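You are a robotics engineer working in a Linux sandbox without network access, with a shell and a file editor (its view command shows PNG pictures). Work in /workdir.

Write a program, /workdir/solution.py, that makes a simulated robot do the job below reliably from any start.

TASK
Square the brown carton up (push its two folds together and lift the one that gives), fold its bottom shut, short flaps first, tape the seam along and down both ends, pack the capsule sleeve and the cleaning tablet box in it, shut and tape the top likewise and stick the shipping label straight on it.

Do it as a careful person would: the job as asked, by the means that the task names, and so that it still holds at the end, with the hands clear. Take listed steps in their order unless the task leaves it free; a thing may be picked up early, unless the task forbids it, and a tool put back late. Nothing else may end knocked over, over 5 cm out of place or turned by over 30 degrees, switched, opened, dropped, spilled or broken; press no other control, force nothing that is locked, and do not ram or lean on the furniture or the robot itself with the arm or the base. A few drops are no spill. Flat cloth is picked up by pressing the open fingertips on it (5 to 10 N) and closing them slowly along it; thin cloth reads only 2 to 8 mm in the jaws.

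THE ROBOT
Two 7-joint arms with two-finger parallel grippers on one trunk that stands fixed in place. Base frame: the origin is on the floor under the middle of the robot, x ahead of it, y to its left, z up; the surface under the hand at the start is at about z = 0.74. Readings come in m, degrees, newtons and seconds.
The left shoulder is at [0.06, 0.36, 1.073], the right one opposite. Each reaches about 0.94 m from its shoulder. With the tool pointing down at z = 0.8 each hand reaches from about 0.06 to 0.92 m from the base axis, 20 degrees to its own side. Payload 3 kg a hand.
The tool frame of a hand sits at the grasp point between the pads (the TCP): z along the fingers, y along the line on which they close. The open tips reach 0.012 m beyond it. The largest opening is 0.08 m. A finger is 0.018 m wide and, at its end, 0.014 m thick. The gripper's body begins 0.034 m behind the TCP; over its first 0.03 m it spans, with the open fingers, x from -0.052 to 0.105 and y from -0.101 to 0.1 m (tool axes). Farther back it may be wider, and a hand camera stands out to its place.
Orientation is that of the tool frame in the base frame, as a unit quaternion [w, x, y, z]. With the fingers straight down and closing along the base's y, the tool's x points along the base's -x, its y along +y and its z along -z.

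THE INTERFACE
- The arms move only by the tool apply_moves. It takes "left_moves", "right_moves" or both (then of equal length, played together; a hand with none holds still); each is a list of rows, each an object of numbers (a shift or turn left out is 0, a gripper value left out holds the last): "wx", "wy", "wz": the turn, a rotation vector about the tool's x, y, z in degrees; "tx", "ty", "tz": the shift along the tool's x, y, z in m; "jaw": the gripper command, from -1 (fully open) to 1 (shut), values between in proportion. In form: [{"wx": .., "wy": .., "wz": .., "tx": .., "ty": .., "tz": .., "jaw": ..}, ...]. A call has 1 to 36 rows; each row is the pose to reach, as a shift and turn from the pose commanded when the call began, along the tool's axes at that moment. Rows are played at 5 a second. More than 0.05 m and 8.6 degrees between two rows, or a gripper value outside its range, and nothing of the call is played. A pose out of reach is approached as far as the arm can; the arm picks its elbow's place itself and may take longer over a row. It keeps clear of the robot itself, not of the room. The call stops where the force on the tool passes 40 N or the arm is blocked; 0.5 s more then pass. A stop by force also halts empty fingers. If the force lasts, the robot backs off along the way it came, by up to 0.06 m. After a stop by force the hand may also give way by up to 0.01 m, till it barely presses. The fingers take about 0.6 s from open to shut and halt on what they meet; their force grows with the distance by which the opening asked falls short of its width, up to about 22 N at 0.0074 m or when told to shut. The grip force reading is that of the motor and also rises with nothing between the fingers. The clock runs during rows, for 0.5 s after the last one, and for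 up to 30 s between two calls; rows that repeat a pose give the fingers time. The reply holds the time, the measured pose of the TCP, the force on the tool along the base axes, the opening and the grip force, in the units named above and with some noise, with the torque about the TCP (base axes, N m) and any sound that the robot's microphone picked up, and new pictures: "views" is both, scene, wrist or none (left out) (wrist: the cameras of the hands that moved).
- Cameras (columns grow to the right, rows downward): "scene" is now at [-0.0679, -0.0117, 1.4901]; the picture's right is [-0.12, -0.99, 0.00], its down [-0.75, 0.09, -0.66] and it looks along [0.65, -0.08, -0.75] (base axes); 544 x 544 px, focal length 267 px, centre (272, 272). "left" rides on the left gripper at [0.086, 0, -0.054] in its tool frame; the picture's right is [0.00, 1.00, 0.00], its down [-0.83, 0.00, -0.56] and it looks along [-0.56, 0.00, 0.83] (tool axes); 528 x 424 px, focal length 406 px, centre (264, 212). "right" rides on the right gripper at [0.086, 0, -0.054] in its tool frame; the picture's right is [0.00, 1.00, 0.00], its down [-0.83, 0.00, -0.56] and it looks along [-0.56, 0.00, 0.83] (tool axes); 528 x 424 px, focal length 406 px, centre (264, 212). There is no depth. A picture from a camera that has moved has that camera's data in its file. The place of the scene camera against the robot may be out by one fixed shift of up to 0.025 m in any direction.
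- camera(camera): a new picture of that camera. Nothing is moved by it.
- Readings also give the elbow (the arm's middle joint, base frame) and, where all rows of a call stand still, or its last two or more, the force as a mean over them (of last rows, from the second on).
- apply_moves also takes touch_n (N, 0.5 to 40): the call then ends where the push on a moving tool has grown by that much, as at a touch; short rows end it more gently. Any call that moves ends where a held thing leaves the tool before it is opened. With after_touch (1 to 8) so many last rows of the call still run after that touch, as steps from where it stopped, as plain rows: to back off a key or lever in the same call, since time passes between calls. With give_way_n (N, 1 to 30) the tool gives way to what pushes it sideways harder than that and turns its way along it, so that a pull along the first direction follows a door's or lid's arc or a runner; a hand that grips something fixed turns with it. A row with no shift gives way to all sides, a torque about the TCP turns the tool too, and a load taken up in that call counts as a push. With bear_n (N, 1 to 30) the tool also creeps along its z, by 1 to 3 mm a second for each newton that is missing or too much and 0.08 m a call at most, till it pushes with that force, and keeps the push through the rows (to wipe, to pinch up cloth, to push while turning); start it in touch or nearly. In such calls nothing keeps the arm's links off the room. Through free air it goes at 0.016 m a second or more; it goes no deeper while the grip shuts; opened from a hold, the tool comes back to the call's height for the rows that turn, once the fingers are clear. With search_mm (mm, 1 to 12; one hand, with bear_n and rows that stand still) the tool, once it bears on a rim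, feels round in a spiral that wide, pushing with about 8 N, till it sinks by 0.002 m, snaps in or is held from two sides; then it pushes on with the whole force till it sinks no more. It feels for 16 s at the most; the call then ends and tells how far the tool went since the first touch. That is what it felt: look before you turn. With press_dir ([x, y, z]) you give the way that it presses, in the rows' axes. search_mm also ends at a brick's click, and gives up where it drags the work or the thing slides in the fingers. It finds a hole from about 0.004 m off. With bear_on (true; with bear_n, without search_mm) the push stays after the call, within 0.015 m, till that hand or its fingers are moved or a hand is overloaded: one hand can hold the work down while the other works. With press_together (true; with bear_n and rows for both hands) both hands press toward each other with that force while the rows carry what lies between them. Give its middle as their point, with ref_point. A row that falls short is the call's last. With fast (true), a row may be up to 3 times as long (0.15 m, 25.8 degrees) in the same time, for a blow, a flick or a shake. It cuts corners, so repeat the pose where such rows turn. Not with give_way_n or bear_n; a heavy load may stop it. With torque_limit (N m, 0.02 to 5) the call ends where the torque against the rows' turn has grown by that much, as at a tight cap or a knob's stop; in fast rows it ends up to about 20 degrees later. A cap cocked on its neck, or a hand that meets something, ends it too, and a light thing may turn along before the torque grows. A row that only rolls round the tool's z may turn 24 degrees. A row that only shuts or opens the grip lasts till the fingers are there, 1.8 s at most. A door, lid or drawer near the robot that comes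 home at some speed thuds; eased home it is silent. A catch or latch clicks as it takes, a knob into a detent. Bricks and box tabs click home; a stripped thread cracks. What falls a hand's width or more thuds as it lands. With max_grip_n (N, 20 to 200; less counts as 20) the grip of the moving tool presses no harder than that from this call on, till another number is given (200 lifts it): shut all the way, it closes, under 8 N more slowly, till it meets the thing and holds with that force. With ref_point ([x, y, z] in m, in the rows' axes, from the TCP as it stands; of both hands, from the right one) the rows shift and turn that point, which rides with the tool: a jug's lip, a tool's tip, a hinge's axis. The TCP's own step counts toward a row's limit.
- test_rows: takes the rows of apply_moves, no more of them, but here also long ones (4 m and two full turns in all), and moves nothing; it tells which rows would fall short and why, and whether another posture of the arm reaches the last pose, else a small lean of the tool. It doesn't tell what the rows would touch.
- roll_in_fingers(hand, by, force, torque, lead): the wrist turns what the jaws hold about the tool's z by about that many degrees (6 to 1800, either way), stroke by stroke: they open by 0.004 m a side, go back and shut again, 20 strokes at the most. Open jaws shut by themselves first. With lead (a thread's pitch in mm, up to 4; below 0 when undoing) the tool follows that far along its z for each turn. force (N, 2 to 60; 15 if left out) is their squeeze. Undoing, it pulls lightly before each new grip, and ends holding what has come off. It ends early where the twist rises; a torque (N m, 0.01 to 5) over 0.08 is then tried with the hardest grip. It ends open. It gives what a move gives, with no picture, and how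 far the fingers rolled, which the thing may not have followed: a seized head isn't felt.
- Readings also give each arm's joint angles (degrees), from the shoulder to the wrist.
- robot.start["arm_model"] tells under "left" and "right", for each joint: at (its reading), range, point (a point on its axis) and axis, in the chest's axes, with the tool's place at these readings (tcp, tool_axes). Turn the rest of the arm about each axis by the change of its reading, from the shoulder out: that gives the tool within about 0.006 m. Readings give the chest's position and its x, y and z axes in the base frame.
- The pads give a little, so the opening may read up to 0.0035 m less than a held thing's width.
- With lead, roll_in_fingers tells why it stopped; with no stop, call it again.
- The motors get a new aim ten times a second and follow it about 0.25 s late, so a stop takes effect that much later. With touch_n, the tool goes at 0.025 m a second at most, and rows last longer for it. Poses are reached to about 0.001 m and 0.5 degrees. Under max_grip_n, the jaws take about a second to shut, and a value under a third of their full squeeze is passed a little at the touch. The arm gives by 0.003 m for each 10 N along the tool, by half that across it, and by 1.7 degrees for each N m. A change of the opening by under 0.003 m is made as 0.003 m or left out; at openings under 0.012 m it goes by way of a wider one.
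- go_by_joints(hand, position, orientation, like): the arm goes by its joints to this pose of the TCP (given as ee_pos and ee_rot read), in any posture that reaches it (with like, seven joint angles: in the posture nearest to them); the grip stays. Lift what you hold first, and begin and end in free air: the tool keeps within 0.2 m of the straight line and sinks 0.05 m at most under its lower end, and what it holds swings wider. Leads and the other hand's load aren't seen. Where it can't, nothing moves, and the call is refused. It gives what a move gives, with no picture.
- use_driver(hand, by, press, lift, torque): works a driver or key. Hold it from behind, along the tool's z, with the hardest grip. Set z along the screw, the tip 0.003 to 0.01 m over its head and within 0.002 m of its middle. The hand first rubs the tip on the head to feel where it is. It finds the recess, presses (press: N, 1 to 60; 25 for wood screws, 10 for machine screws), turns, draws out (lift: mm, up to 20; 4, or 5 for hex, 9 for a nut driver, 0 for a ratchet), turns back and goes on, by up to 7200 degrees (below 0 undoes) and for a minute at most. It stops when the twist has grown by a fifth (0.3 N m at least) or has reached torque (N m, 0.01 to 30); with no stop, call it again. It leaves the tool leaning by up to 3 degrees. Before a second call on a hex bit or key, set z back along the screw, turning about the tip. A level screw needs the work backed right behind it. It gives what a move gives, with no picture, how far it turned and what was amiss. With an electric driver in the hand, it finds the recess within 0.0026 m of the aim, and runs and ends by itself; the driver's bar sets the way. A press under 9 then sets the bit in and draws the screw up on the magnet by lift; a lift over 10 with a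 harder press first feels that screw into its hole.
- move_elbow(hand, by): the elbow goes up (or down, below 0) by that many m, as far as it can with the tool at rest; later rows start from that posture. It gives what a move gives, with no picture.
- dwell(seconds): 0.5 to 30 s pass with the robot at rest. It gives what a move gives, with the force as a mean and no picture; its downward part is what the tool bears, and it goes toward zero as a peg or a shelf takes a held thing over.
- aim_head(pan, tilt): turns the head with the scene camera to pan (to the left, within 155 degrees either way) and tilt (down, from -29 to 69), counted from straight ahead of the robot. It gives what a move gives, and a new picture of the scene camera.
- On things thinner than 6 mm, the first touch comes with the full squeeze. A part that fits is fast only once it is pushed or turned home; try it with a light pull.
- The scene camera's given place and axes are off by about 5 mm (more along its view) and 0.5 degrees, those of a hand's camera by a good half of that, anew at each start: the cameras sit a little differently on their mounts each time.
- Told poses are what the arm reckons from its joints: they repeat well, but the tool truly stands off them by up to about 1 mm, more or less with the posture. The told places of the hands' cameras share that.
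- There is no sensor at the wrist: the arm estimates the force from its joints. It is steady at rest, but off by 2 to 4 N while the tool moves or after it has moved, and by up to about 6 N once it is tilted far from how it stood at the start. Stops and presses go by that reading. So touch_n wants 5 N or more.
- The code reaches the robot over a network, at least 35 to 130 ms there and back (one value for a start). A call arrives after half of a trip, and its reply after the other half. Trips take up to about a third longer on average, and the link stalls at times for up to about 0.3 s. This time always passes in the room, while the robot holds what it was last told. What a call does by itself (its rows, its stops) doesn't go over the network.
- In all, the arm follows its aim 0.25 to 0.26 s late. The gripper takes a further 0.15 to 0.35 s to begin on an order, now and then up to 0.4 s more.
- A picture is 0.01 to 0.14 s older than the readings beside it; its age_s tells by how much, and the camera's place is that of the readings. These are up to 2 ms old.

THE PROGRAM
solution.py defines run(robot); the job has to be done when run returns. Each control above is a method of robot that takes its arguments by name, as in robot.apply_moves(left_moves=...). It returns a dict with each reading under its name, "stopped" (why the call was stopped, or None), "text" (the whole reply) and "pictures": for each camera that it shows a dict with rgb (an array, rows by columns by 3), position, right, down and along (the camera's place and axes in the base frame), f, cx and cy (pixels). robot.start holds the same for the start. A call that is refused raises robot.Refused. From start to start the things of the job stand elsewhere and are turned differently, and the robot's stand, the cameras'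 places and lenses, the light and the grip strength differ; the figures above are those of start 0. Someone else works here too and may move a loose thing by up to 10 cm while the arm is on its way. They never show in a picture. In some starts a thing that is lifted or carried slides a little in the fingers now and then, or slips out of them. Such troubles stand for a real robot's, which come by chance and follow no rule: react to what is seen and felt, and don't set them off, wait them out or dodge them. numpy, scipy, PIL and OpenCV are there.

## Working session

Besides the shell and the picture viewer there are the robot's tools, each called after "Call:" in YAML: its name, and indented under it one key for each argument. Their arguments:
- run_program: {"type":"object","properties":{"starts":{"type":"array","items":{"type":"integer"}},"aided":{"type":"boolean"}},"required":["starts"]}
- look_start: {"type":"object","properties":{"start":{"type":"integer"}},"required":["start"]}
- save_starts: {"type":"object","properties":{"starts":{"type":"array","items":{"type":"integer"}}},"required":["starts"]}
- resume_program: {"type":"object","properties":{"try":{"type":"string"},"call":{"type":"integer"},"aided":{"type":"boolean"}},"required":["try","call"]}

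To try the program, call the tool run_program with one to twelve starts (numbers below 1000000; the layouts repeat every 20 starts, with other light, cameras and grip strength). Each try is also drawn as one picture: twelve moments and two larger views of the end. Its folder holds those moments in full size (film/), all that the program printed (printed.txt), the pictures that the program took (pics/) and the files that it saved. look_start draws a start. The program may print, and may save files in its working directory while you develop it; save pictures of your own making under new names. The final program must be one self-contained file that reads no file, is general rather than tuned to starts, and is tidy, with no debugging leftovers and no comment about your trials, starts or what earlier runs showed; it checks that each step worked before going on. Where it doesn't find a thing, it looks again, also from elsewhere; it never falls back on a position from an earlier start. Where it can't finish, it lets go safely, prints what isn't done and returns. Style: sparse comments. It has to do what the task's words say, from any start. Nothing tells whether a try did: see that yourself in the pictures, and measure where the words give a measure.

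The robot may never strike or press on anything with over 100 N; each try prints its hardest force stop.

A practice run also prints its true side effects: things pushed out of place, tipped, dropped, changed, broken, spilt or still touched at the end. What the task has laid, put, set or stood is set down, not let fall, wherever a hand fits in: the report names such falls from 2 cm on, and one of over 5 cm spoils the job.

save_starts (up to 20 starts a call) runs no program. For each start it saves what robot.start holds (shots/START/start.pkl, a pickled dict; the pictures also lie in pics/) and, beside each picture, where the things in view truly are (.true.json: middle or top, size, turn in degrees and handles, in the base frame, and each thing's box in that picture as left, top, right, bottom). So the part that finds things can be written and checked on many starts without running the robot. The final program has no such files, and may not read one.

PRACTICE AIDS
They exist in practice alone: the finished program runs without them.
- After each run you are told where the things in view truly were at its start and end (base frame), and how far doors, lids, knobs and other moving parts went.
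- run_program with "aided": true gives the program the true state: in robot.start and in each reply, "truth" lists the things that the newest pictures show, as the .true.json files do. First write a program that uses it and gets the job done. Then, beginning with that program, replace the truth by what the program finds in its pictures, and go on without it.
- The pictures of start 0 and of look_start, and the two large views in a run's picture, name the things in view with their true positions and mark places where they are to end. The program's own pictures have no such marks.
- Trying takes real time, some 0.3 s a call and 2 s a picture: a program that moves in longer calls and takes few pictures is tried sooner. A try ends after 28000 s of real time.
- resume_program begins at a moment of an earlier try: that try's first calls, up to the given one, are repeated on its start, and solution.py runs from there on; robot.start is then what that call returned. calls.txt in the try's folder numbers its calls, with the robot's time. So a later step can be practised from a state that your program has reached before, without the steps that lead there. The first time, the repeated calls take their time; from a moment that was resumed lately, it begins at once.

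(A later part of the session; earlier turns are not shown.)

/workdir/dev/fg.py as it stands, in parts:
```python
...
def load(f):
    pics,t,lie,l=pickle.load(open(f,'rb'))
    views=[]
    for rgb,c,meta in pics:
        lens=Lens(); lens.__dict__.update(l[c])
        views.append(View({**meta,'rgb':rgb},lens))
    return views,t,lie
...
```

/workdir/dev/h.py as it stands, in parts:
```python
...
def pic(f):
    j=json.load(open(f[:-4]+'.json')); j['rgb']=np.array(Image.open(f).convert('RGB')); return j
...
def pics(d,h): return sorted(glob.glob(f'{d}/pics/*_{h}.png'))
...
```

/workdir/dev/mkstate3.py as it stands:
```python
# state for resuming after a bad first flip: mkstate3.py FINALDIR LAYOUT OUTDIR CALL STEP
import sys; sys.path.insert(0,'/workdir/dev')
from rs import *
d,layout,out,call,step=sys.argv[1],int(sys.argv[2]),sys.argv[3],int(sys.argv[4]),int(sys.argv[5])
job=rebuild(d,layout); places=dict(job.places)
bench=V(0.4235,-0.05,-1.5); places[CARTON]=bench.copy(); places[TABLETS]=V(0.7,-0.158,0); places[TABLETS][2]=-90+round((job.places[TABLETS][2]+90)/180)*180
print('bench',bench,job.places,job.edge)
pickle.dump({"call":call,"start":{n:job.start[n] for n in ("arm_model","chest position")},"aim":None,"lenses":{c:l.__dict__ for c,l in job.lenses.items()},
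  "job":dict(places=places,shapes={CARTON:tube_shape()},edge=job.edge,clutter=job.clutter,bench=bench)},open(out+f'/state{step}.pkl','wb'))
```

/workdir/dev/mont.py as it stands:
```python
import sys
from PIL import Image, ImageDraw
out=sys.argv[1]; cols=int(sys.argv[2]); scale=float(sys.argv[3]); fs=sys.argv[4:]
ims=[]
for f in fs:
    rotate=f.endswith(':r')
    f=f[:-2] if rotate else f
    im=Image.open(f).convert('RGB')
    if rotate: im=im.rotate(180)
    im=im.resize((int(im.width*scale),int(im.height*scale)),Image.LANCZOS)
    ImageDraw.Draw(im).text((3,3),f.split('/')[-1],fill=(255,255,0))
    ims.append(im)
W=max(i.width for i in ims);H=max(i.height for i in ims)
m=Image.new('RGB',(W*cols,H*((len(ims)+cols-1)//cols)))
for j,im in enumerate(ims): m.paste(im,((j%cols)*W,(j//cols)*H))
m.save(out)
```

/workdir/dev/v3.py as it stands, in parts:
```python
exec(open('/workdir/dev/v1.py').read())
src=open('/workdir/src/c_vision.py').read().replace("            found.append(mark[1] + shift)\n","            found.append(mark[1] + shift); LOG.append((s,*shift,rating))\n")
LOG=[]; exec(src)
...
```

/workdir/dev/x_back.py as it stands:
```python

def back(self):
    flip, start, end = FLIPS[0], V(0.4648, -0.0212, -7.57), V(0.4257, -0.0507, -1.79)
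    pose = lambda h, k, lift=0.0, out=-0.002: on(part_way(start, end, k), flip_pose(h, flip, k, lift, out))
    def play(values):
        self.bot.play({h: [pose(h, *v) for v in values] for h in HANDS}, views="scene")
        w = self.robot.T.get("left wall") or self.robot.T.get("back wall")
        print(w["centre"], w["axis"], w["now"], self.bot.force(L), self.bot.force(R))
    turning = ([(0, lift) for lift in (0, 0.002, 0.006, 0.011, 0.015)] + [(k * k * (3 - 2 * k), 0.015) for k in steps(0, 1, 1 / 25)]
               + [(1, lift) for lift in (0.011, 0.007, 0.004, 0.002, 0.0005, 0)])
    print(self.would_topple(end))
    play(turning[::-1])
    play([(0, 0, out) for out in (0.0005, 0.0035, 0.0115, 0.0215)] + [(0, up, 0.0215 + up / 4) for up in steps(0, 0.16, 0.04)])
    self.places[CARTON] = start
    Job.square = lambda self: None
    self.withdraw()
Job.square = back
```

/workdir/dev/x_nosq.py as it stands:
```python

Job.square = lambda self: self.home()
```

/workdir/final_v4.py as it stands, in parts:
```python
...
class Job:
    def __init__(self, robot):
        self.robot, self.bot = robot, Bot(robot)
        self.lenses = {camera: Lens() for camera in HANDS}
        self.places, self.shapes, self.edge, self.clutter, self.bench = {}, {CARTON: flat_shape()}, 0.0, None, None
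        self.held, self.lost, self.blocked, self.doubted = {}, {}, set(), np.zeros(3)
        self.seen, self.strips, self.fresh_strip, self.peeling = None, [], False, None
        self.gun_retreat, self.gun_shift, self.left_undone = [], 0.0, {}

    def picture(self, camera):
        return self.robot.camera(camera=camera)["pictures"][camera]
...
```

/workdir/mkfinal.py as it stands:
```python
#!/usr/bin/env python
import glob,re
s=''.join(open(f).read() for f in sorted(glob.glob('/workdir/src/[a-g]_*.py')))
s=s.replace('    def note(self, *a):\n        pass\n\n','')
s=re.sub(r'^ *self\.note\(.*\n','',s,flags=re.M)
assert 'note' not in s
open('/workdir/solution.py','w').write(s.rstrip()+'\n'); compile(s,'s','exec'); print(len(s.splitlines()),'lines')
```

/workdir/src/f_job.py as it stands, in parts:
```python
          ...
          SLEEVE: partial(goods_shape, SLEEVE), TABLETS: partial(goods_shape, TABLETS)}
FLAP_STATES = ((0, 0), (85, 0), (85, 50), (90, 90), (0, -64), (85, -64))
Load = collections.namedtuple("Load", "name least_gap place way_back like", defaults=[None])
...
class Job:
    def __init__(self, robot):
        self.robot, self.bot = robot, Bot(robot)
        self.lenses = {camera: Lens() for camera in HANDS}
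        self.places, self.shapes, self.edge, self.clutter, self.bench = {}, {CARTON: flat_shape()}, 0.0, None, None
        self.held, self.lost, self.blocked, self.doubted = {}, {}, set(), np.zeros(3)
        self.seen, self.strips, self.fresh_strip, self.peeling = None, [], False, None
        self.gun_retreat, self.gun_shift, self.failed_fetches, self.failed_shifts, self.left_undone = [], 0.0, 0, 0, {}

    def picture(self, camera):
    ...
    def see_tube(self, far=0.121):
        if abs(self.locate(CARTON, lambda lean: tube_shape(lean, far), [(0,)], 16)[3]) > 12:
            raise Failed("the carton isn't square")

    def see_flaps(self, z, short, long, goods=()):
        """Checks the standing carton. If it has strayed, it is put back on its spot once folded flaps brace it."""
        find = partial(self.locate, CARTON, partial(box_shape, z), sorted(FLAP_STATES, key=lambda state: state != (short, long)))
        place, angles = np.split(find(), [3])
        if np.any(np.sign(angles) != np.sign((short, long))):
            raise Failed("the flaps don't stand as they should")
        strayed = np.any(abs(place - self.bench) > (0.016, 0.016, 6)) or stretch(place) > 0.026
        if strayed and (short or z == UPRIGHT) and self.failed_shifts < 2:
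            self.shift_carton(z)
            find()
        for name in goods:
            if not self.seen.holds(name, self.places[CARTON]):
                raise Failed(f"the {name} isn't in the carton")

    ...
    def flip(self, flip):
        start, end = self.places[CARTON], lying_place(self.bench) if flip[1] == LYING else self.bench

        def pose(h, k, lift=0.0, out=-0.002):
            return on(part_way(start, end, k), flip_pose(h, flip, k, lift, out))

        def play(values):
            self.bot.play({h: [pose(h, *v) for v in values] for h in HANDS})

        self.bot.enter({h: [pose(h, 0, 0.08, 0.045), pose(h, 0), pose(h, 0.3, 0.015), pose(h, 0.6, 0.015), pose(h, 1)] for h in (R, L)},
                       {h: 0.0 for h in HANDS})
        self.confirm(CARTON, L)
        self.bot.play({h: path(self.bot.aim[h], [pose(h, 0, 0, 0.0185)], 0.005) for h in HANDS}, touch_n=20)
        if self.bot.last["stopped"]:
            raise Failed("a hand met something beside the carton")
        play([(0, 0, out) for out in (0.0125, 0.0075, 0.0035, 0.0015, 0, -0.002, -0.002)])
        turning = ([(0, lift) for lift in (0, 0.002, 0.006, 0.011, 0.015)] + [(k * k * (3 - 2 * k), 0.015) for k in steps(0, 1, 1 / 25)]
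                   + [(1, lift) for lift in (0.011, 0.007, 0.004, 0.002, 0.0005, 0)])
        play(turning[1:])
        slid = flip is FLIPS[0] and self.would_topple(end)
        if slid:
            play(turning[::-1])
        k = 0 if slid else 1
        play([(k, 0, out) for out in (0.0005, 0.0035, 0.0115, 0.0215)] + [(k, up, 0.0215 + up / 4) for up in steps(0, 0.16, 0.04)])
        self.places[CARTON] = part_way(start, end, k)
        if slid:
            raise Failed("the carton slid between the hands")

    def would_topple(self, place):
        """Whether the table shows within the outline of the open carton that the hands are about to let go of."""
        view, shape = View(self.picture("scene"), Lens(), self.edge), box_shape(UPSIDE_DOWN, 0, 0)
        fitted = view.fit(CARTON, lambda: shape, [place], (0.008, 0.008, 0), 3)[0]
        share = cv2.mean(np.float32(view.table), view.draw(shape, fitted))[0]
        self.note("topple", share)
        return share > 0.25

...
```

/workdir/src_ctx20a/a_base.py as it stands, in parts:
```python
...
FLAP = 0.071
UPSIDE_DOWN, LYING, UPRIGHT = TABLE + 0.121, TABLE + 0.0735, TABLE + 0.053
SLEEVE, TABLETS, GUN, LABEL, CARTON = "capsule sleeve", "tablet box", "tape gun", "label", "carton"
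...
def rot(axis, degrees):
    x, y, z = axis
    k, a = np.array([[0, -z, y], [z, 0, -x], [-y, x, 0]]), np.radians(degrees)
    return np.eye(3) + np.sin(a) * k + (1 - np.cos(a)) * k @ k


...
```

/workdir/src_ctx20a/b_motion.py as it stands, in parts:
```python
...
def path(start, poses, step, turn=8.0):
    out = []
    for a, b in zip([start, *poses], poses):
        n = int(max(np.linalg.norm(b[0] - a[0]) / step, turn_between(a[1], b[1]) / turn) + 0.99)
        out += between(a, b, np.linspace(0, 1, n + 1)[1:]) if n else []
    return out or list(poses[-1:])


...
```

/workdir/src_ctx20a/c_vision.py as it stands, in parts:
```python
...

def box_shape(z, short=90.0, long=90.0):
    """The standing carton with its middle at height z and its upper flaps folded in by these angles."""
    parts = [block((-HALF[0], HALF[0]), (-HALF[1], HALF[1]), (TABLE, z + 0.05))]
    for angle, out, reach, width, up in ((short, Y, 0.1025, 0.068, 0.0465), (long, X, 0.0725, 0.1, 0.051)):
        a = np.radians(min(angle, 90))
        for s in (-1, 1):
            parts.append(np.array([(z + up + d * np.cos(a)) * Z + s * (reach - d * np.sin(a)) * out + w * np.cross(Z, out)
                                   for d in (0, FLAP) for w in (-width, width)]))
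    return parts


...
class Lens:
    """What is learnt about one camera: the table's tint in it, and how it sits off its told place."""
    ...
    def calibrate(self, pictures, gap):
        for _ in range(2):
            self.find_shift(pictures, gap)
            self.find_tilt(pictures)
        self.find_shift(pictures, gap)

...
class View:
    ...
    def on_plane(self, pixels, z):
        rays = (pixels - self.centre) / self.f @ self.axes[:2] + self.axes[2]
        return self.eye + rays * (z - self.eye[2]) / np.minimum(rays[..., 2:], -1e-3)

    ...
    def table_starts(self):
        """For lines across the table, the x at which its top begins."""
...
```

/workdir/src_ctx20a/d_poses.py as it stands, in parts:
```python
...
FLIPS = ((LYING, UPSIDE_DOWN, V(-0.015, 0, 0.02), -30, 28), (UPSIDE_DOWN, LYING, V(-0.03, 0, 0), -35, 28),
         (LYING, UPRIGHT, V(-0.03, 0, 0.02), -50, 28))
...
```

Call:
resume_program:
  try: "160_start8016"
  call: 74
  aided: true

```text
start 8016: the program ran to its end; ended at 197 s after 32 calls; force stops 0; side effects: none; picture: runs/167_start8016/film.png
truly, at the start (base frame, m): capsule sleeve middle [0.713, 0.102, 0.76], turned 95.0 degrees; brown carton inside top [0.461, 0.026, 0.813], turned -110.0 degrees; cleaning tablet box middle [0.661, -0.162, 0.757], turned -107.0 degrees; shipping label middle [0.593, 0.273, 0.815], turned -94.0 degrees; label feeder middle [0.619, 0.272, 0.777], turned -94.0 degrees; red tape gun middle [0.551, -0.324, 0.769], turned -9.0 degrees; long dark post middle [0.665, 0.455, 0.832], turned -90.0 degrees; brown carton back top flap middle [0.536, -0.15, 0.751], turned to 0.0 degrees (shut 90.0, open 0.0); long dark post middle [0.665, 0.505, 0.832], turned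 -90.0 degrees; brown carton back wall middle [0.455, -0.121, 0.751], turned to 178.0 degrees (shut 90.0, open 0.0); brass thumb nut middle [0.585, 0.46, 0.75], turned -90.0 degrees; leaflet middle [0.907, -0.124, 0.873], turned -93.0 degrees; brown carton front top flap middle [0.584, -0.019, 0.742], turned to 0.0 degrees (shut 90.0, open 0.0); short pale post middle [0.665, 0.555, 0.818], turned -90.0 degrees; brown carton left top flap middle [0.59, 0.011, 0.748], turned to 0.0 degrees (shut 90.0, open 0.0); brass thumb nut middle [0.585, 0.515, 0.75], turned -90.0 degrees
truly, at the end (base frame, m): brown carton middle [0.451, 0.008, 0.742], turned -97.0 degrees; capsule sleeve middle [0.713, 0.102, 0.76], turned 95.0 degrees; cleaning tablet box middle [0.7, -0.158, 0.757], turned -90.0 degrees; shipping label middle [0.593, 0.273, 0.815], turned -94.0 degrees; folded orange t-shirt middle [0.572, -0.585, 0.791], turned -90.0 degrees; brown carton left bottom flap middle [0.379, 0.1, 0.811], turned to -0.0 degrees (shut 90.0, open 0.0); folded orange t-shirt middle [0.572, -0.59, 0.771], turned -89.0 degrees; brown carton left wall middle [0.461, 0.089, 0.811], turned to 73.7 degrees (shut 90.0, open 0.0); long dark post middle [0.665, 0.455, 0.832], turned -90.0 degrees; red tape gun middle [0.551, -0.324, 0.769], turned -9.0 degrees; label feeder middle [0.619, 0.272, 0.777], turned -94.0 degrees; brass thumb nut middle [0.585, 0.46, 0.75], turned -90.0 degrees; folded orange t-shirt middle [0.571, -0.583, 0.75], turned -91.0 degrees; pale shelf middle [0.47, 0.57, 0.745], turned -90.0 degrees; brass thumb nut middle [0.585, 0.515, 0.75], turned -90.0 degrees; brown carton left top flap middle [0.543, 0.079, 0.811], turned to -0.1 degrees (shut 90.0, open 0.0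)
truly, parts that move: brown carton back top flap turns from 90 (shut) to 0 (open) degrees: 0 at the start, 0 to 0 on the way, 0 at the end; brown carton back wall turns from 90 (shut) to 0 (open) degrees: 178 at the start, 106.3 to 178 on the way, 106.3 at the end; brown carton front top flap turns from 90 (shut) to 0 (open) degrees: 0 at the start, 0 to 9.8 on the way, 1.2 at the end; brown carton left top flap turns from 90 (shut) to 0 (open) degrees: 0 at the start, -0.1 to 0 on the way, -0.1 at the end; brown carton left wall turns from 90 (shut) to 0 (open) degrees: 73.2 at the start, 72.6 to 73.7 on the way, 73.7 at the end; brown carton right wall turns from 90 (shut) to 0 (open) degrees: 73.2 at the start, 72.6 to 73.7 on the way, 73.7 at the end; brown carton right bottom flap turns from 90 (shut) to 0 (open) degrees: 0 at the start, 0 to 0 on the way, 0 at the end; brown carton left bottom flap turns from 90 (shut) to 0 (open) degrees: -0 at the start, -0 to -0 on the way, -0 at the end
ply_moves None row 1 steps farther than a row can; nothing moved
Trouble in the step 'square the carton up': row 1 steps farther than a row can; nothing moved
  TROUBLE c88 ['back', 'play', 'play', 'call', 'call', '_answer']
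[(array([0.38 , 0.36 , 1.058]), [8.9, -42.2, -8.7, 158.3, -6.0, 63.7, 4.9]), (array([ 0.38 , -0.459,  1.06 ]), [-16.0, -38.5, -1.2, 156.1, -0.7, 62.3, -16.5])]
  topple 0.0779
False
  ! refused apply_moves None row 1 steps farther than a row can; nothing moved
Trouble in the step 'square the carton up': row 1 steps farther than a row can; nothing moved
  TROUBLE c90 ['back', 'play', 'play', 'call', 'call', '_answer']
[(array([0.38 , 0.36 , 1.058]), [8.9, -42.2, -8.7, 158.3, -6.0, 63.7, 4.9]), (array([ 0.38 , -0.459,  1.06 ]), [-16.0, -38.5, -1.2, 156.1, -0.7, 62.3, -16.5])]
  topple 0.0775
False
  ! refused apply_moves None row 1 steps farther than a row can; nothing moved
Trouble in the step 'square the carton up': row 1 steps farther than a row can; nothing moved
  TROUBLE c92 ['back', 'play', 'play', 'call', 'call', '_answer']
[(array([0.38 , 0.36 , 1.058]), [8.9, -42.2, -8.7, 158.3, -6.0, 63.7, 4.9]), (array([ 0.38 , -0.459,  1.06 ]), [-16.0, -38.5, -1.2, 156.1, -0.7, 62.3, -16.5])]
  topple 0.0770
False
  ! refused apply_moves None row 1 steps farther than a row can; nothing moved
Trouble in the step 'square the carton up': row 1 steps farther than a row can; nothing moved
  TROUBLE c94 ['back', 'play', 'play', 'call', 'call', '_answer']
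[(array([0.38 , 0.36 , 1.058]), [8.9, -42.2, -8.7, 158.3, -6.0, 63.7, 4.9]), (array([ 0.38 , -0.459,  1.06 ]), [-16.0, -38.5, -1.2, 156.1, -0.7, 62.3, -16.5])]
  topple 0.0766
False
  ! refused apply_moves None row 1 steps farther than a row can; nothing moved
Trouble in the step 'square the carton up': row 1 steps farther than a row can; nothing moved
  TROUBLE c96 ['back', 'play', 'play', 'call', 'call', '_answer']
[(array([0.38 , 0.36 , 1.058]), [8.9, -42.2, -8.7, 158.3, -6.0, 63.7, 4.9]), (array([ 0.38 , -0.459,  1.06 ]), [-16.0, -38.5, -1.2, 156.1, -0.7, 62.3, -16.5])]
  topple 0.0768
False
  ! refused apply_moves None row 1 steps farther than a row can; nothing moved
Trouble in the step 'square the carton up': row 1 steps farther than a row can; nothing moved
  TROUBLE c98 ['back', 'play', 'play', 'call', 'call', '_answer']
[(array([0.38 , 0.36 , 1.058]), [8.9, -42.2, -8.7, 158.3, -6.0, 63.7, 4.9]), (array([ 0.38 , -0.459,  1.06 ]), [-16.0, -38.5, -1.2, 156.1, -0.7, 62.3, -16.5])]
GAVE UP 2
```

```bash
cd /workdir; head -12 runs/167_start8016/printed.txt | cut -c1-200; sed -n 74,84p runs/167_start8016/calls.txt
```

```text
2 square the carton up t0 c74
  topple 0.2847
True
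[0.459, 0.086, 0.815] [-0.99, 0.11, -0.03] 72.6 [0.8 6.9 2.2] [ 0.5 -3.7 -0.3]
[0.461, 0.089, 0.811] [-0.99, 0.13, 0.0] 73.7 [-0.1 -0.5  1.1] [ 1.8 -0.2 -1.9]
  car 0.441 -0.014 [ -7.9 -13.8] m0.98 err -5 17 -0.4 bb0 bt0 bw106 lb-0 lt-0 lw74
Trouble in the step 'square the carton up': the carton isn't square
  TROUBLE c83 ['see_tube']
[(array([0.401, 0.02 , 1.109]), [27.6, -9.3, 11.3, 122.6, 16.6, 74.4, 29.3]), (array([ 0.38 , -0.459,  1.06 ]), [-16.0, -38.5, -1.2, 156.1, -0.7, 62.3, -16.5])]
  topple 0.0770
False
  ! refused apply_moves None row 1 steps farther than a row can; nothing moved
74 168.6 s apply_moves
75 168.7 s camera
76 176.5 s apply_moves
77 178.7 s apply_moves
78 180.3 s apply_moves
79 181.8 s apply_moves
80 185.0 s apply_moves
81 188.4 s apply_moves
82 191.4 s apply_moves
83 191.5 s camera
84 191.6 s camera
```

```bash
cd /workdir
python - <<'E'
s=open('src/c_vision.py').read()
s=s.replace('''def box_shape(z, short=90.0, long=90.0):
    """The standing carton with its middle at height z and its upper flaps folded in by these angles."""''','''def box_shape(z, short=90.0, long=90.0, lean=0.0):
    """The standing carton with its middle at height z, its upper flaps folded in and its end walls askew by these angles."""''')
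s=s.replace('''                                   for d in (0, FLAP) for w in (-width, width)]))
    return parts
''','''                                   for d in (0, FLAP) for w in (-width, width)]))
    return [part @ np.array([rot(Z, lean) @ X, Y, Z]) for part in parts]
''')
open('src/c_vision.py','w').write(s)
s=open('src/f_job.py').read()
s=s.replace("FLAP_STATES = ((0, 0), (85, 0), (85, 50), (90, 90), (0, -64), (85, -64))","FLAP_STATES = ((0, 0), (85, 0), (85, 50), (90, 90), (0, -64), (85, -64))")
old=s[s.index("        find = partial(self.locate, CARTON, partial(box_shape, z), sorted(FLAP"):s.index("        if np.any(np.sign(angles)")]
new='''        states = [(*state, 0) for state in sorted(FLAP_STATES, key=lambda state: state != (short, long))]
        askew = [(0, 0, lean) for lean in (-17, 17) if z == UPSIDE_DOWN and not short]
        find = partial(self.locate, CARTON, partial(box_shape, z), states + askew)
        place, angles, _ = np.split(find(), [3, 5])
'''
s=s.replace(old,new)
s=s.replace("[(0,)], 16)[3]) > 12:","[(0,)], 16)[3]) > 22:")
s=s.replace('''        slid = flip is FLIPS[0] and self.would_topple(end)
        if slid:
            play(turning[::-1])
''','''        slid = flip is FLIPS[0] and self.turned_back < 2 and self.would_topple(end)
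        if slid:
            self.turned_back += 1
            play(turning[::-1])
''')
s=s.replace("return share > 0.25","return share > 0.15")
s=s.replace('''        self.gun_retreat, self.gun_shift, self.failed_fetches, self.failed_shifts, self.left_undone = [], 0.0, 0, 0, {}
''','''        self.gun_retreat, self.gun_shift, self.left_undone = [], 0.0, {}
        self.failed_fetches, self.failed_shifts, self.turned_back = 0, 0, 0
''')
open('src/f_job.py','w').write(s)
E
grep -n "box_shape" src/*.py | cut -c1-170
cat > dev/shear2.py <<'E'
import sys; sys.path.insert(0,'/workdir/dev')
from h import *
cv2.setNumThreads(1)
def fit(f,lens,edge):
    v=View(pic(f),lens,edge); c=v.on_plane(v.centre,0.86); out=[]
    for st in ([(*s,0) for s in FLAP_STATES],[(*s,0) for s in FLAP_STATES]+[(0,0,-17),(0,0,17)]):
        r,m=v.fit(CARTON,partial(box_shape,UPSIDE_DOWN),[(*c[:2],0,*e) for e in st],(0.016,0.016,6,0,0,0)); out.append(f'{r} {m:.2f}')
    print(f[5:],*out,flush=True)
def cal(d):
    lens=Lens(); P=[pic(f) for f in pics(d,'left')[1:3]]; lens.calibrate(P,0.08)
    return lens,float(np.percentile(View(P[0],lens).table_starts(),25))
for d in sys.argv[1:]:
    if d.endswith('png'): fit(d,*cal('runs/160_start8016')); continue
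    calls=[l.split() for l in open(d+'/calls.txt')]
    cams=[int(c[0]) for c in calls if c[-1]=='camera']; files=[f for f in sorted(glob.glob(d+'/pics/*.png')) if not os.path.basename(f).startswith('000')]
    dw=[int(c[0]) for c in calls if c[-1]=='dwell']
    fit([f for c,f in zip(cams,files) if dw[0]<c<dw[1]][2],*cal(d))
E
ls runs/166_start8016/pics | grep png | head -14 | tr '\n' ' '; grep camera runs/166_start8016/calls.txt | awk '$1>76' | head -10 | tr '\n' ';'; python dev/shear2.py runs/145_start400[78] runs/150_start5017 runs/137_start300[38] runs/157_start700[37] runs/160_start8010 | sed 's/  */ /g'
```

```text
src/c_vision.py:20:def box_shape(z, short=90.0, long=90.0, lean=0.0):
src/f_job.py:90:        find = partial(self.locate, CARTON, partial(box_shape, z), states + askew)
src/f_job.py:291:        view, shape = View(self.picture("scene"), Lens(), self.edge), box_shape(UPSIDE_DOWN, 0, 0)
src/f_job.py:558:        room = self.room(GUN, extra=[solid(box_shape(UPRIGHT), place)])
src/f_job.py:652:                Step("stick the label on", self.stick_label, self.see_label, partial(self.locate, CARTON, partial(box_shape, top)))]
src/z_dev.py:149:        job.shapes = job.shapes or {CARTON: box_shape(UPRIGHT if FIRST > 8 else UPSIDE_DOWN, 85, 48)}
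099_scene.png 108_left.png 113_left.png 114_scene.png 121_left.png 126_left.png 134_left.png 137_left.png 139_left.png 144_left.png 158_left.png 165_left.png 178_left.png 184_right.png 84 187.2 s camera;88 196.0 s camera;89 196.1 s camera;95 210.3 s camera;99 219.3 s camera;106 244.7 s camera;108 247.5 s camera;110 250.3 s camera;115 258.1 s camera;127 308.4 s camera;145_start4007/pics/137_left.png [ 0.435 -0.128 -6. 0. 0. 0. ] 0.78 [ 0.435 -0.128 -6. 0. 0. 0. ] 0.78
145_start4008/pics/116_left.png [ 0.424 -0.05 -3.375 0. 0. 0. ] 0.76 [ 0.424 -0.05 -3.375 0. 0. 0. ] 0.76
150_start5017/pics/108_left.png [ 0.432 -0.119 -3.375 0. 0. 0. ] 0.73 [ 0.431 -0.13 -1.875 0. 0. -17. ] 0.64
137_start3003/pics/124_left.png [ 0.422 -0.069 -7.781 0. 0. 0. ] 0.77 [ 0.422 -0.069 -7.781 0. 0. 0. ] 0.77
137_start3008/pics/132_left.png [ 0.419 -0.047 -3.656 0. 0. 0. ] 0.74 [ 0.419 -0.047 -3.656 0. 0. 0. ] 0.74
157_start7003/pics/133_left.png [ 0.422 -0.069 -7.312 0. 0. 0. ] 0.76 [ 0.422 -0.069 -7.312 0. 0. 0. ] 0.76
157_start7007/pics/135_left.png [ 0.436 -0.129 -6.75 0. 0. 0. ] 0.76 [ 0.436 -0.129 -6.75 0. 0. 0. ] 0.76
160_start8010/pics/095_left.png [ 0.421 -0.089 -9. 0. 0. 0. ] 0.78 [ 0.421 -0.089 -9. 0. 0. 0. ] 0.78
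```

```bash
cd /workdir; d=runs/166_start8016/pics; python dev/shear2.py $d/134_left.png $d/137_left.png $d/139_left.png | sed 's/  */ /g'; python dev/mont.py /tmp/m.png 4 0.6 $d/134_left.png $d/137_left.png $d/139_left.png runs/150_start5017/pics/108_left.png
```

```text
166_start8016/pics/134_left.png [ 0.413 -0.042 0.75 0. 0. 0. ] 0.59 [ 0.413 -0.053 -0.281 0. 0. -17. ] 0.57
166_start8016/pics/137_left.png [ 0.413 -0.041 0.75 0. 0. 0. ] 0.60 [ 0.413 -0.053 0.281 0. 0. -17. ] 0.60
166_start8016/pics/139_left.png [ 0.415 -0.036 0.75 0. 0. 0. ] 0.77 [ 0.414 -0.051 1.969 0. 0. -17. ] 0.77
```

View /tmp/m.png

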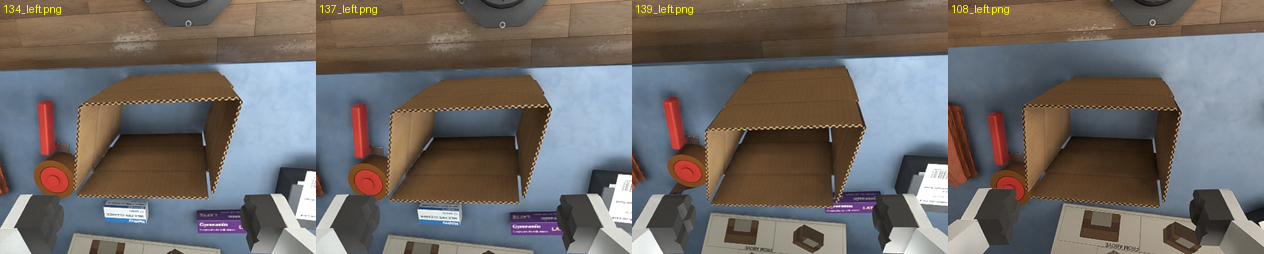

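```bash
cd /workdir; cp src_ctx20a/c_vision.py src/c_vision.py; python - <<'E'
s=open('src/f_job.py').read(); o=open('src_ctx20a/f_job.py').read()
old=s[s.index("        states = [(*state, 0)"):s.index("        if np.any(np.sign(angles)")]
new=o[o.index("        find = partial(self.locate, CARTON, partial(box_shape, z), sorted(FLAP"):o.index("        if np.any(np.sign(angles)")]
open('src/f_job.py','w').write(s.replace(old,new))
E
diff src_ctx20a/f_job.py src/f_job.py
sed -i 's/    Job.square = lambda self: None/    Job.square = None/' dev/x_back.py
python dev/mkstate3.py runs/160_start8016 16 runs/167_start8016 77 2 >/dev/null; python - <<'E'
import pickle,numpy as np
f='/workdir/runs/167_start8016/state2.pkl'; s=pickle.load(open(f,'rb')); s['job']['places']['carton']=np.array([0.4648,-0.0212,-7.57]); pickle.dump(s,open(f,'wb'))
E
./x.sh dev/x_nosq.py 2 7 167
```

```text
15c15,16
<         self.gun_retreat, self.gun_shift, self.failed_fetches, self.failed_shifts, self.left_undone = [], 0.0, 0, 0, {}
---
>         self.gun_retreat, self.gun_shift, self.left_undone = [], 0.0, {}
>         self.failed_fetches, self.failed_shifts, self.turned_back = 0, 0, 0
82c83
<         if abs(self.locate(CARTON, lambda lean: tube_shape(lean, far), [(0,)], 16)[3]) > 12:
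---
>         if abs(self.locate(CARTON, lambda lean: tube_shape(lean, far), [(0,)], 16)[3]) > 22:
273,276c274,293
<         play([(0, lift) for lift in (0.002, 0.006, 0.011, 0.015)] + [(k * k * (3 - 2 * k), 0.015) for k in steps(0, 1, 1 / 25)]
<              + [(1, lift) for lift in (0.011, 0.007, 0.004, 0.002, 0.0005, 0)])
<         play([(1, 0, out) for out in (0.0005, 0.0035, 0.0115, 0.0215)] + [(1, up, 0.0215 + up / 4) for up in steps(0, 0.16, 0.04)])
<         self.places[CARTON] = V(*end)
---
>         turning = ([(0, lift) for lift in (0, 0.002, 0.006, 0.011, 0.015)] + [(k * k * (3 - 2 * k), 0.015) for k in steps(0, 1, 1 / 25)]
>                    + [(1, lift) for lift in (0.011, 0.007, 0.004, 0.002, 0.0005, 0)])
>         play(turning[1:])
>         slid = flip is FLIPS[0] and self.turned_back < 2 and self.would_topple(end)
>         if slid:
>             self.turned_back += 1
>             play(turning[::-1])
>         k = 0 if slid else 1
>         play([(k, 0, out) for out in (0.0005, 0.0035, 0.0115, 0.0215)] + [(k, up, 0.0215 + up / 4) for up in steps(0, 0.16, 0.04)])
>         self.places[CARTON] = part_way(start, end, k)
>         if slid:
>             raise Failed("the carton slid between the hands")
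> 
>     def would_topple(self, place):
>         """Whether the table shows within the outline of the open carton that the hands are about to let go of."""
>         view, shape = View(self.picture("scene"), Lens(), self.edge), box_shape(UPSIDE_DOWN, 0, 0)
>         fitted = view.fit(CARTON, lambda: shape, [place], (0.008, 0.008, 0), 3)[0]
>         share = cv2.mean(np.float32(view.table), view.draw(shape, fitted))[0]
>         self.note("topple", share)
>         return share > 0.15
167_start8016 call 77
```

Call:
resume_program:
  try: "167_start8016"
  call: 77
  aided: true

```text
start 8016: the program ran to its end; ended at 510 s after 134 calls; force stops 0; side effects: none; picture: runs/168_start8016/film.png
truly, at the start (base frame, m): capsule sleeve middle [0.713, 0.102, 0.76], turned 95.0 degrees; brown carton inside top [0.461, 0.026, 0.813], turned -110.0 degrees; cleaning tablet box middle [0.661, -0.162, 0.757], turned -107.0 degrees; shipping label middle [0.593, 0.273, 0.815], turned -94.0 degrees; label feeder middle [0.619, 0.272, 0.777], turned -94.0 degrees; red tape gun middle [0.551, -0.324, 0.769], turned -9.0 degrees; long dark post middle [0.665, 0.455, 0.832], turned -90.0 degrees; brown carton back top flap middle [0.536, -0.15, 0.751], turned to 0.0 degrees (shut 90.0, open 0.0); long dark post middle [0.665, 0.505, 0.832], turned -90.0 degrees; brown carton back wall middle [0.455, -0.121, 0.751], turned to 178.0 degrees (shut 90.0, open 0.0); brass thumb nut middle [0.585, 0.46, 0.75], turned -90.0 degrees; leaflet middle [0.907, -0.124, 0.873], turned -93.0 degrees; brown carton front top flap middle [0.584, -0.019, 0.742], turned to 0.0 degrees (shut 90.0, open 0.0); short pale post middle [0.665, 0.555, 0.818], turned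 -90.0 degrees; brown carton left top flap middle [0.59, 0.011, 0.748], turned to 0.0 degrees (shut 90.0, open 0.0); brass thumb nut middle [0.585, 0.515, 0.75], turned -90.0 degrees
truly, at the end (base frame, m): brown carton middle [0.357, -0.045, 0.861], turned -91.0 degrees; capsule sleeve middle [0.713, 0.102, 0.76], turned 95.0 degrees; brown carton inside top [0.429, -0.046, 0.906], turned -91.0 degrees; cleaning tablet box middle [0.7, -0.158, 0.757], turned -90.0 degrees; shipping label middle [0.593, 0.273, 0.815], turned -94.0 degrees; brown carton left bottom flap middle [0.428, 0.017, 0.907], turned to 91.4 degrees (shut 90.0, open 0.0); brown carton right bottom flap middle [0.429, -0.115, 0.908], turned to 90.2 degrees (shut 90.0, open 0.0); brown carton left wall middle [0.43, 0.053, 0.861], turned to 87.3 degrees (shut 90.0, open 0.0); brown carton right wall middle [0.427, -0.151, 0.861], turned to 87.3 degrees (shut 90.0, open 0.0); brown carton front bottom flap middle [0.392, -0.046, 0.912], turned to 90.4 degrees (shut 90.0, open 0.0); brown carton back bottom flap middle [0.465, -0.053, 0.912], turned to 90.4 degrees (shut 90.0, open 0.0); brown carton left top flap middle [0.43, 0.053, 0.779], turned to -0.1 degrees (shut 90.0, open 0.0); brown carton right top flap middle [0.427, -0.151, 0.779], turned to -0.0 degrees (shut 90.0, open 0.0); brown carton back wall middle [0.5, -0.053, 0.861], turned to 92.7 degrees (shut 90.0, open 0.0); brown carton front top flap middle [0.357, -0.045, 0.775], turned to 0.0 degrees (shut 90.0, open 0.0); brown carton back top flap middle [0.499, -0.053, 0.775], turned to 1.7 degrees (shut 90.0, open 0.0)
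truly, parts that move: brown carton back top flap turns from 90 (shut) to 0 (open) degrees: 0 at the start, 0 to 1.7 on the way, 1.7 at the end; brown carton back wall turns from 90 (shut) to 0 (open) degrees: 178 at the start, 90.4 to 178 on the way, 92.7 at the end; brown carton front top flap turns from 90 (shut) to 0 (open) degrees: 0 at the start, -0.3 to 9.8 on the way, 0 at the end; brown carton left top flap turns from 90 (shut) to 0 (open) degrees: 0 at the start, -0.1 to 0 on the way, -0.1 at the end; brown carton left wall turns from 90 (shut) to 0 (open) degrees: 73.2 at the start, 71.9 to 89.6 on the way, 87.3 at the end; brown carton right wall turns from 90 (shut) to 0 (open) degrees: 73.2 at the start, 71.9 to 89.6 on the way, 87.3 at the end; brown carton right bottom flap turns from 90 (shut) to 0 (open) degrees: 0 at the start, 0 to 148.8 on the way, 90.2 at the end; brown carton left bottom flap turns from 90 (shut) to 0 (open) degrees: -0 at the start, -0 to 150.8 on the way, 91.4 at the end
2 square the carton up t0 c77
  car 0.442 -0.013 [ -7.8 -13.8] m0.98 err -4 18 -0.3 bb0 bt0 bw106 lb-0 lt-0 lw74
3 stand it bottom up t189 c81
  confirm car [10 -3 0] 0.7429
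  topple 0.0224
  car 0.408 -0.039 [1.9 0.  0. ] m0.57 err -5 3 -0.7 bb0 bw108 lb-0 lw72
  car 0.410 -0.039 [0.8 0.  0. ] m0.59 err -4 4 -1.8 bb0 bw108 lb-0 lw72
  car 0.410 -0.029 [1.8 0.  0. ] m0.77 err -3 14 -0.7 bb0 bw108 lb-0 lw72
4 fold the bottom's short  t231 c97
  confirm car [-34 -18 -17] 0.9395
Trouble in the step 'fold the bottom's short flaps': the carton seems to have been moved
  TROUBLE c101 ['fold_short_flaps', 'bend', 'confirm']
[(array([0.397, 0.141, 0.954]), [48.7, -18.4, -21.7, 160.7, 54.6, 29.7, -18.2]), (array([ 0.407, -0.198,  0.955]), [24.8, -18.5, -9.4, 160.3, 51.3, 41.0, -26.7])]
  car 0.409 -0.037 [0.7 0.  0. ] m0.60 err -4 5 -1.8 bb0 bw108 lb-0 lw72
  car 0.410 -0.037 [2.5 0.  0. ] m0.59 err -4 5 -0.0 bb0 bw108 lb-0 lw72
  car 0.411 -0.029 [2.1 0.  0. ] m0.75 err -2 13 -0.4 bb0 bw108 lb-0 lw72
  confirm car [-34 -18 -18] 0.9466
  car 0.410 -0.035 [ 1.8 85.   0. ] m0.91 err -3 -5 -0.4 bb0 bw91 lb92 lw89
5 fold the bottom's long f t310 c126
  confirm car [-2 0 2] 0.7941
  car 0.406 -0.037 [ 0.7 85.  50. ] m0.96 err -4 -4 -0.7 bb52 bw93 lb92 lw87
  confirm car [11 -7 1] 0.7413
  car 0.423 -0.054 [-0.6 85.  50. ] m0.94 err -4 -4 -0.0 bb52 bw93 lb91 lw87
6 tape the bottom t398 c155
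  tap 0.456 -0.328 [-8.9] m0.75 err -0 -1 0.1 
  confirm car [-6 11 0] 0.7305
  hold [ 90 18 -33 134 33  4 -17] [ 1 3 12] 0.1000
  confirm tap [0.75 0.  0. ] 0.8071
  gun [ 25 56 26 55 33 123 61] 23.1000
  SLID 176 gun [-36.  17.  13.] [-34.  21.  13.] 89.0 90
  roll [ 0 3 -6] heard: rip, rip
  roll [-1 0 -6] heard: rip
  SLID 178 gun [-34.  21.  13.] [-37.  18.  14.] -103.0 91
  roll [ 0 1 -4] 
  slid -0.0002 7.2000
  roll [-2 2 8] heard: rip, rip
  roll [-3 0 3] heard: rip, rip, rip, rip
  hold2 [-2 7 22]
  roll [-1 -8 -5] heard: rip
  roll [ 1 -6 -2] heard: rip, rip
  roll [-1 0 -6] heard: snap
  car 0.425 -0.055 [-1.5 90.  90. ] m0.79 err -3 -6 -0.7 bb90 bw93 lb91 lw87
  tails [0.439 0.309]
END 7
```

```bash
cd /workdir; ./mkfinal.py; cp solution.py final_v9.py; python -m py_compile solution.py; grep -c "note" solution.py; wc -l solution.py; python -m pyflakes solution.py 2>&1 | head; diff final_v8.py final_v9.py | grep -c '^[<>]'
```

```text
1794 lines
0
1794 solution.py
python3.13: No module named pyflakes
28
```

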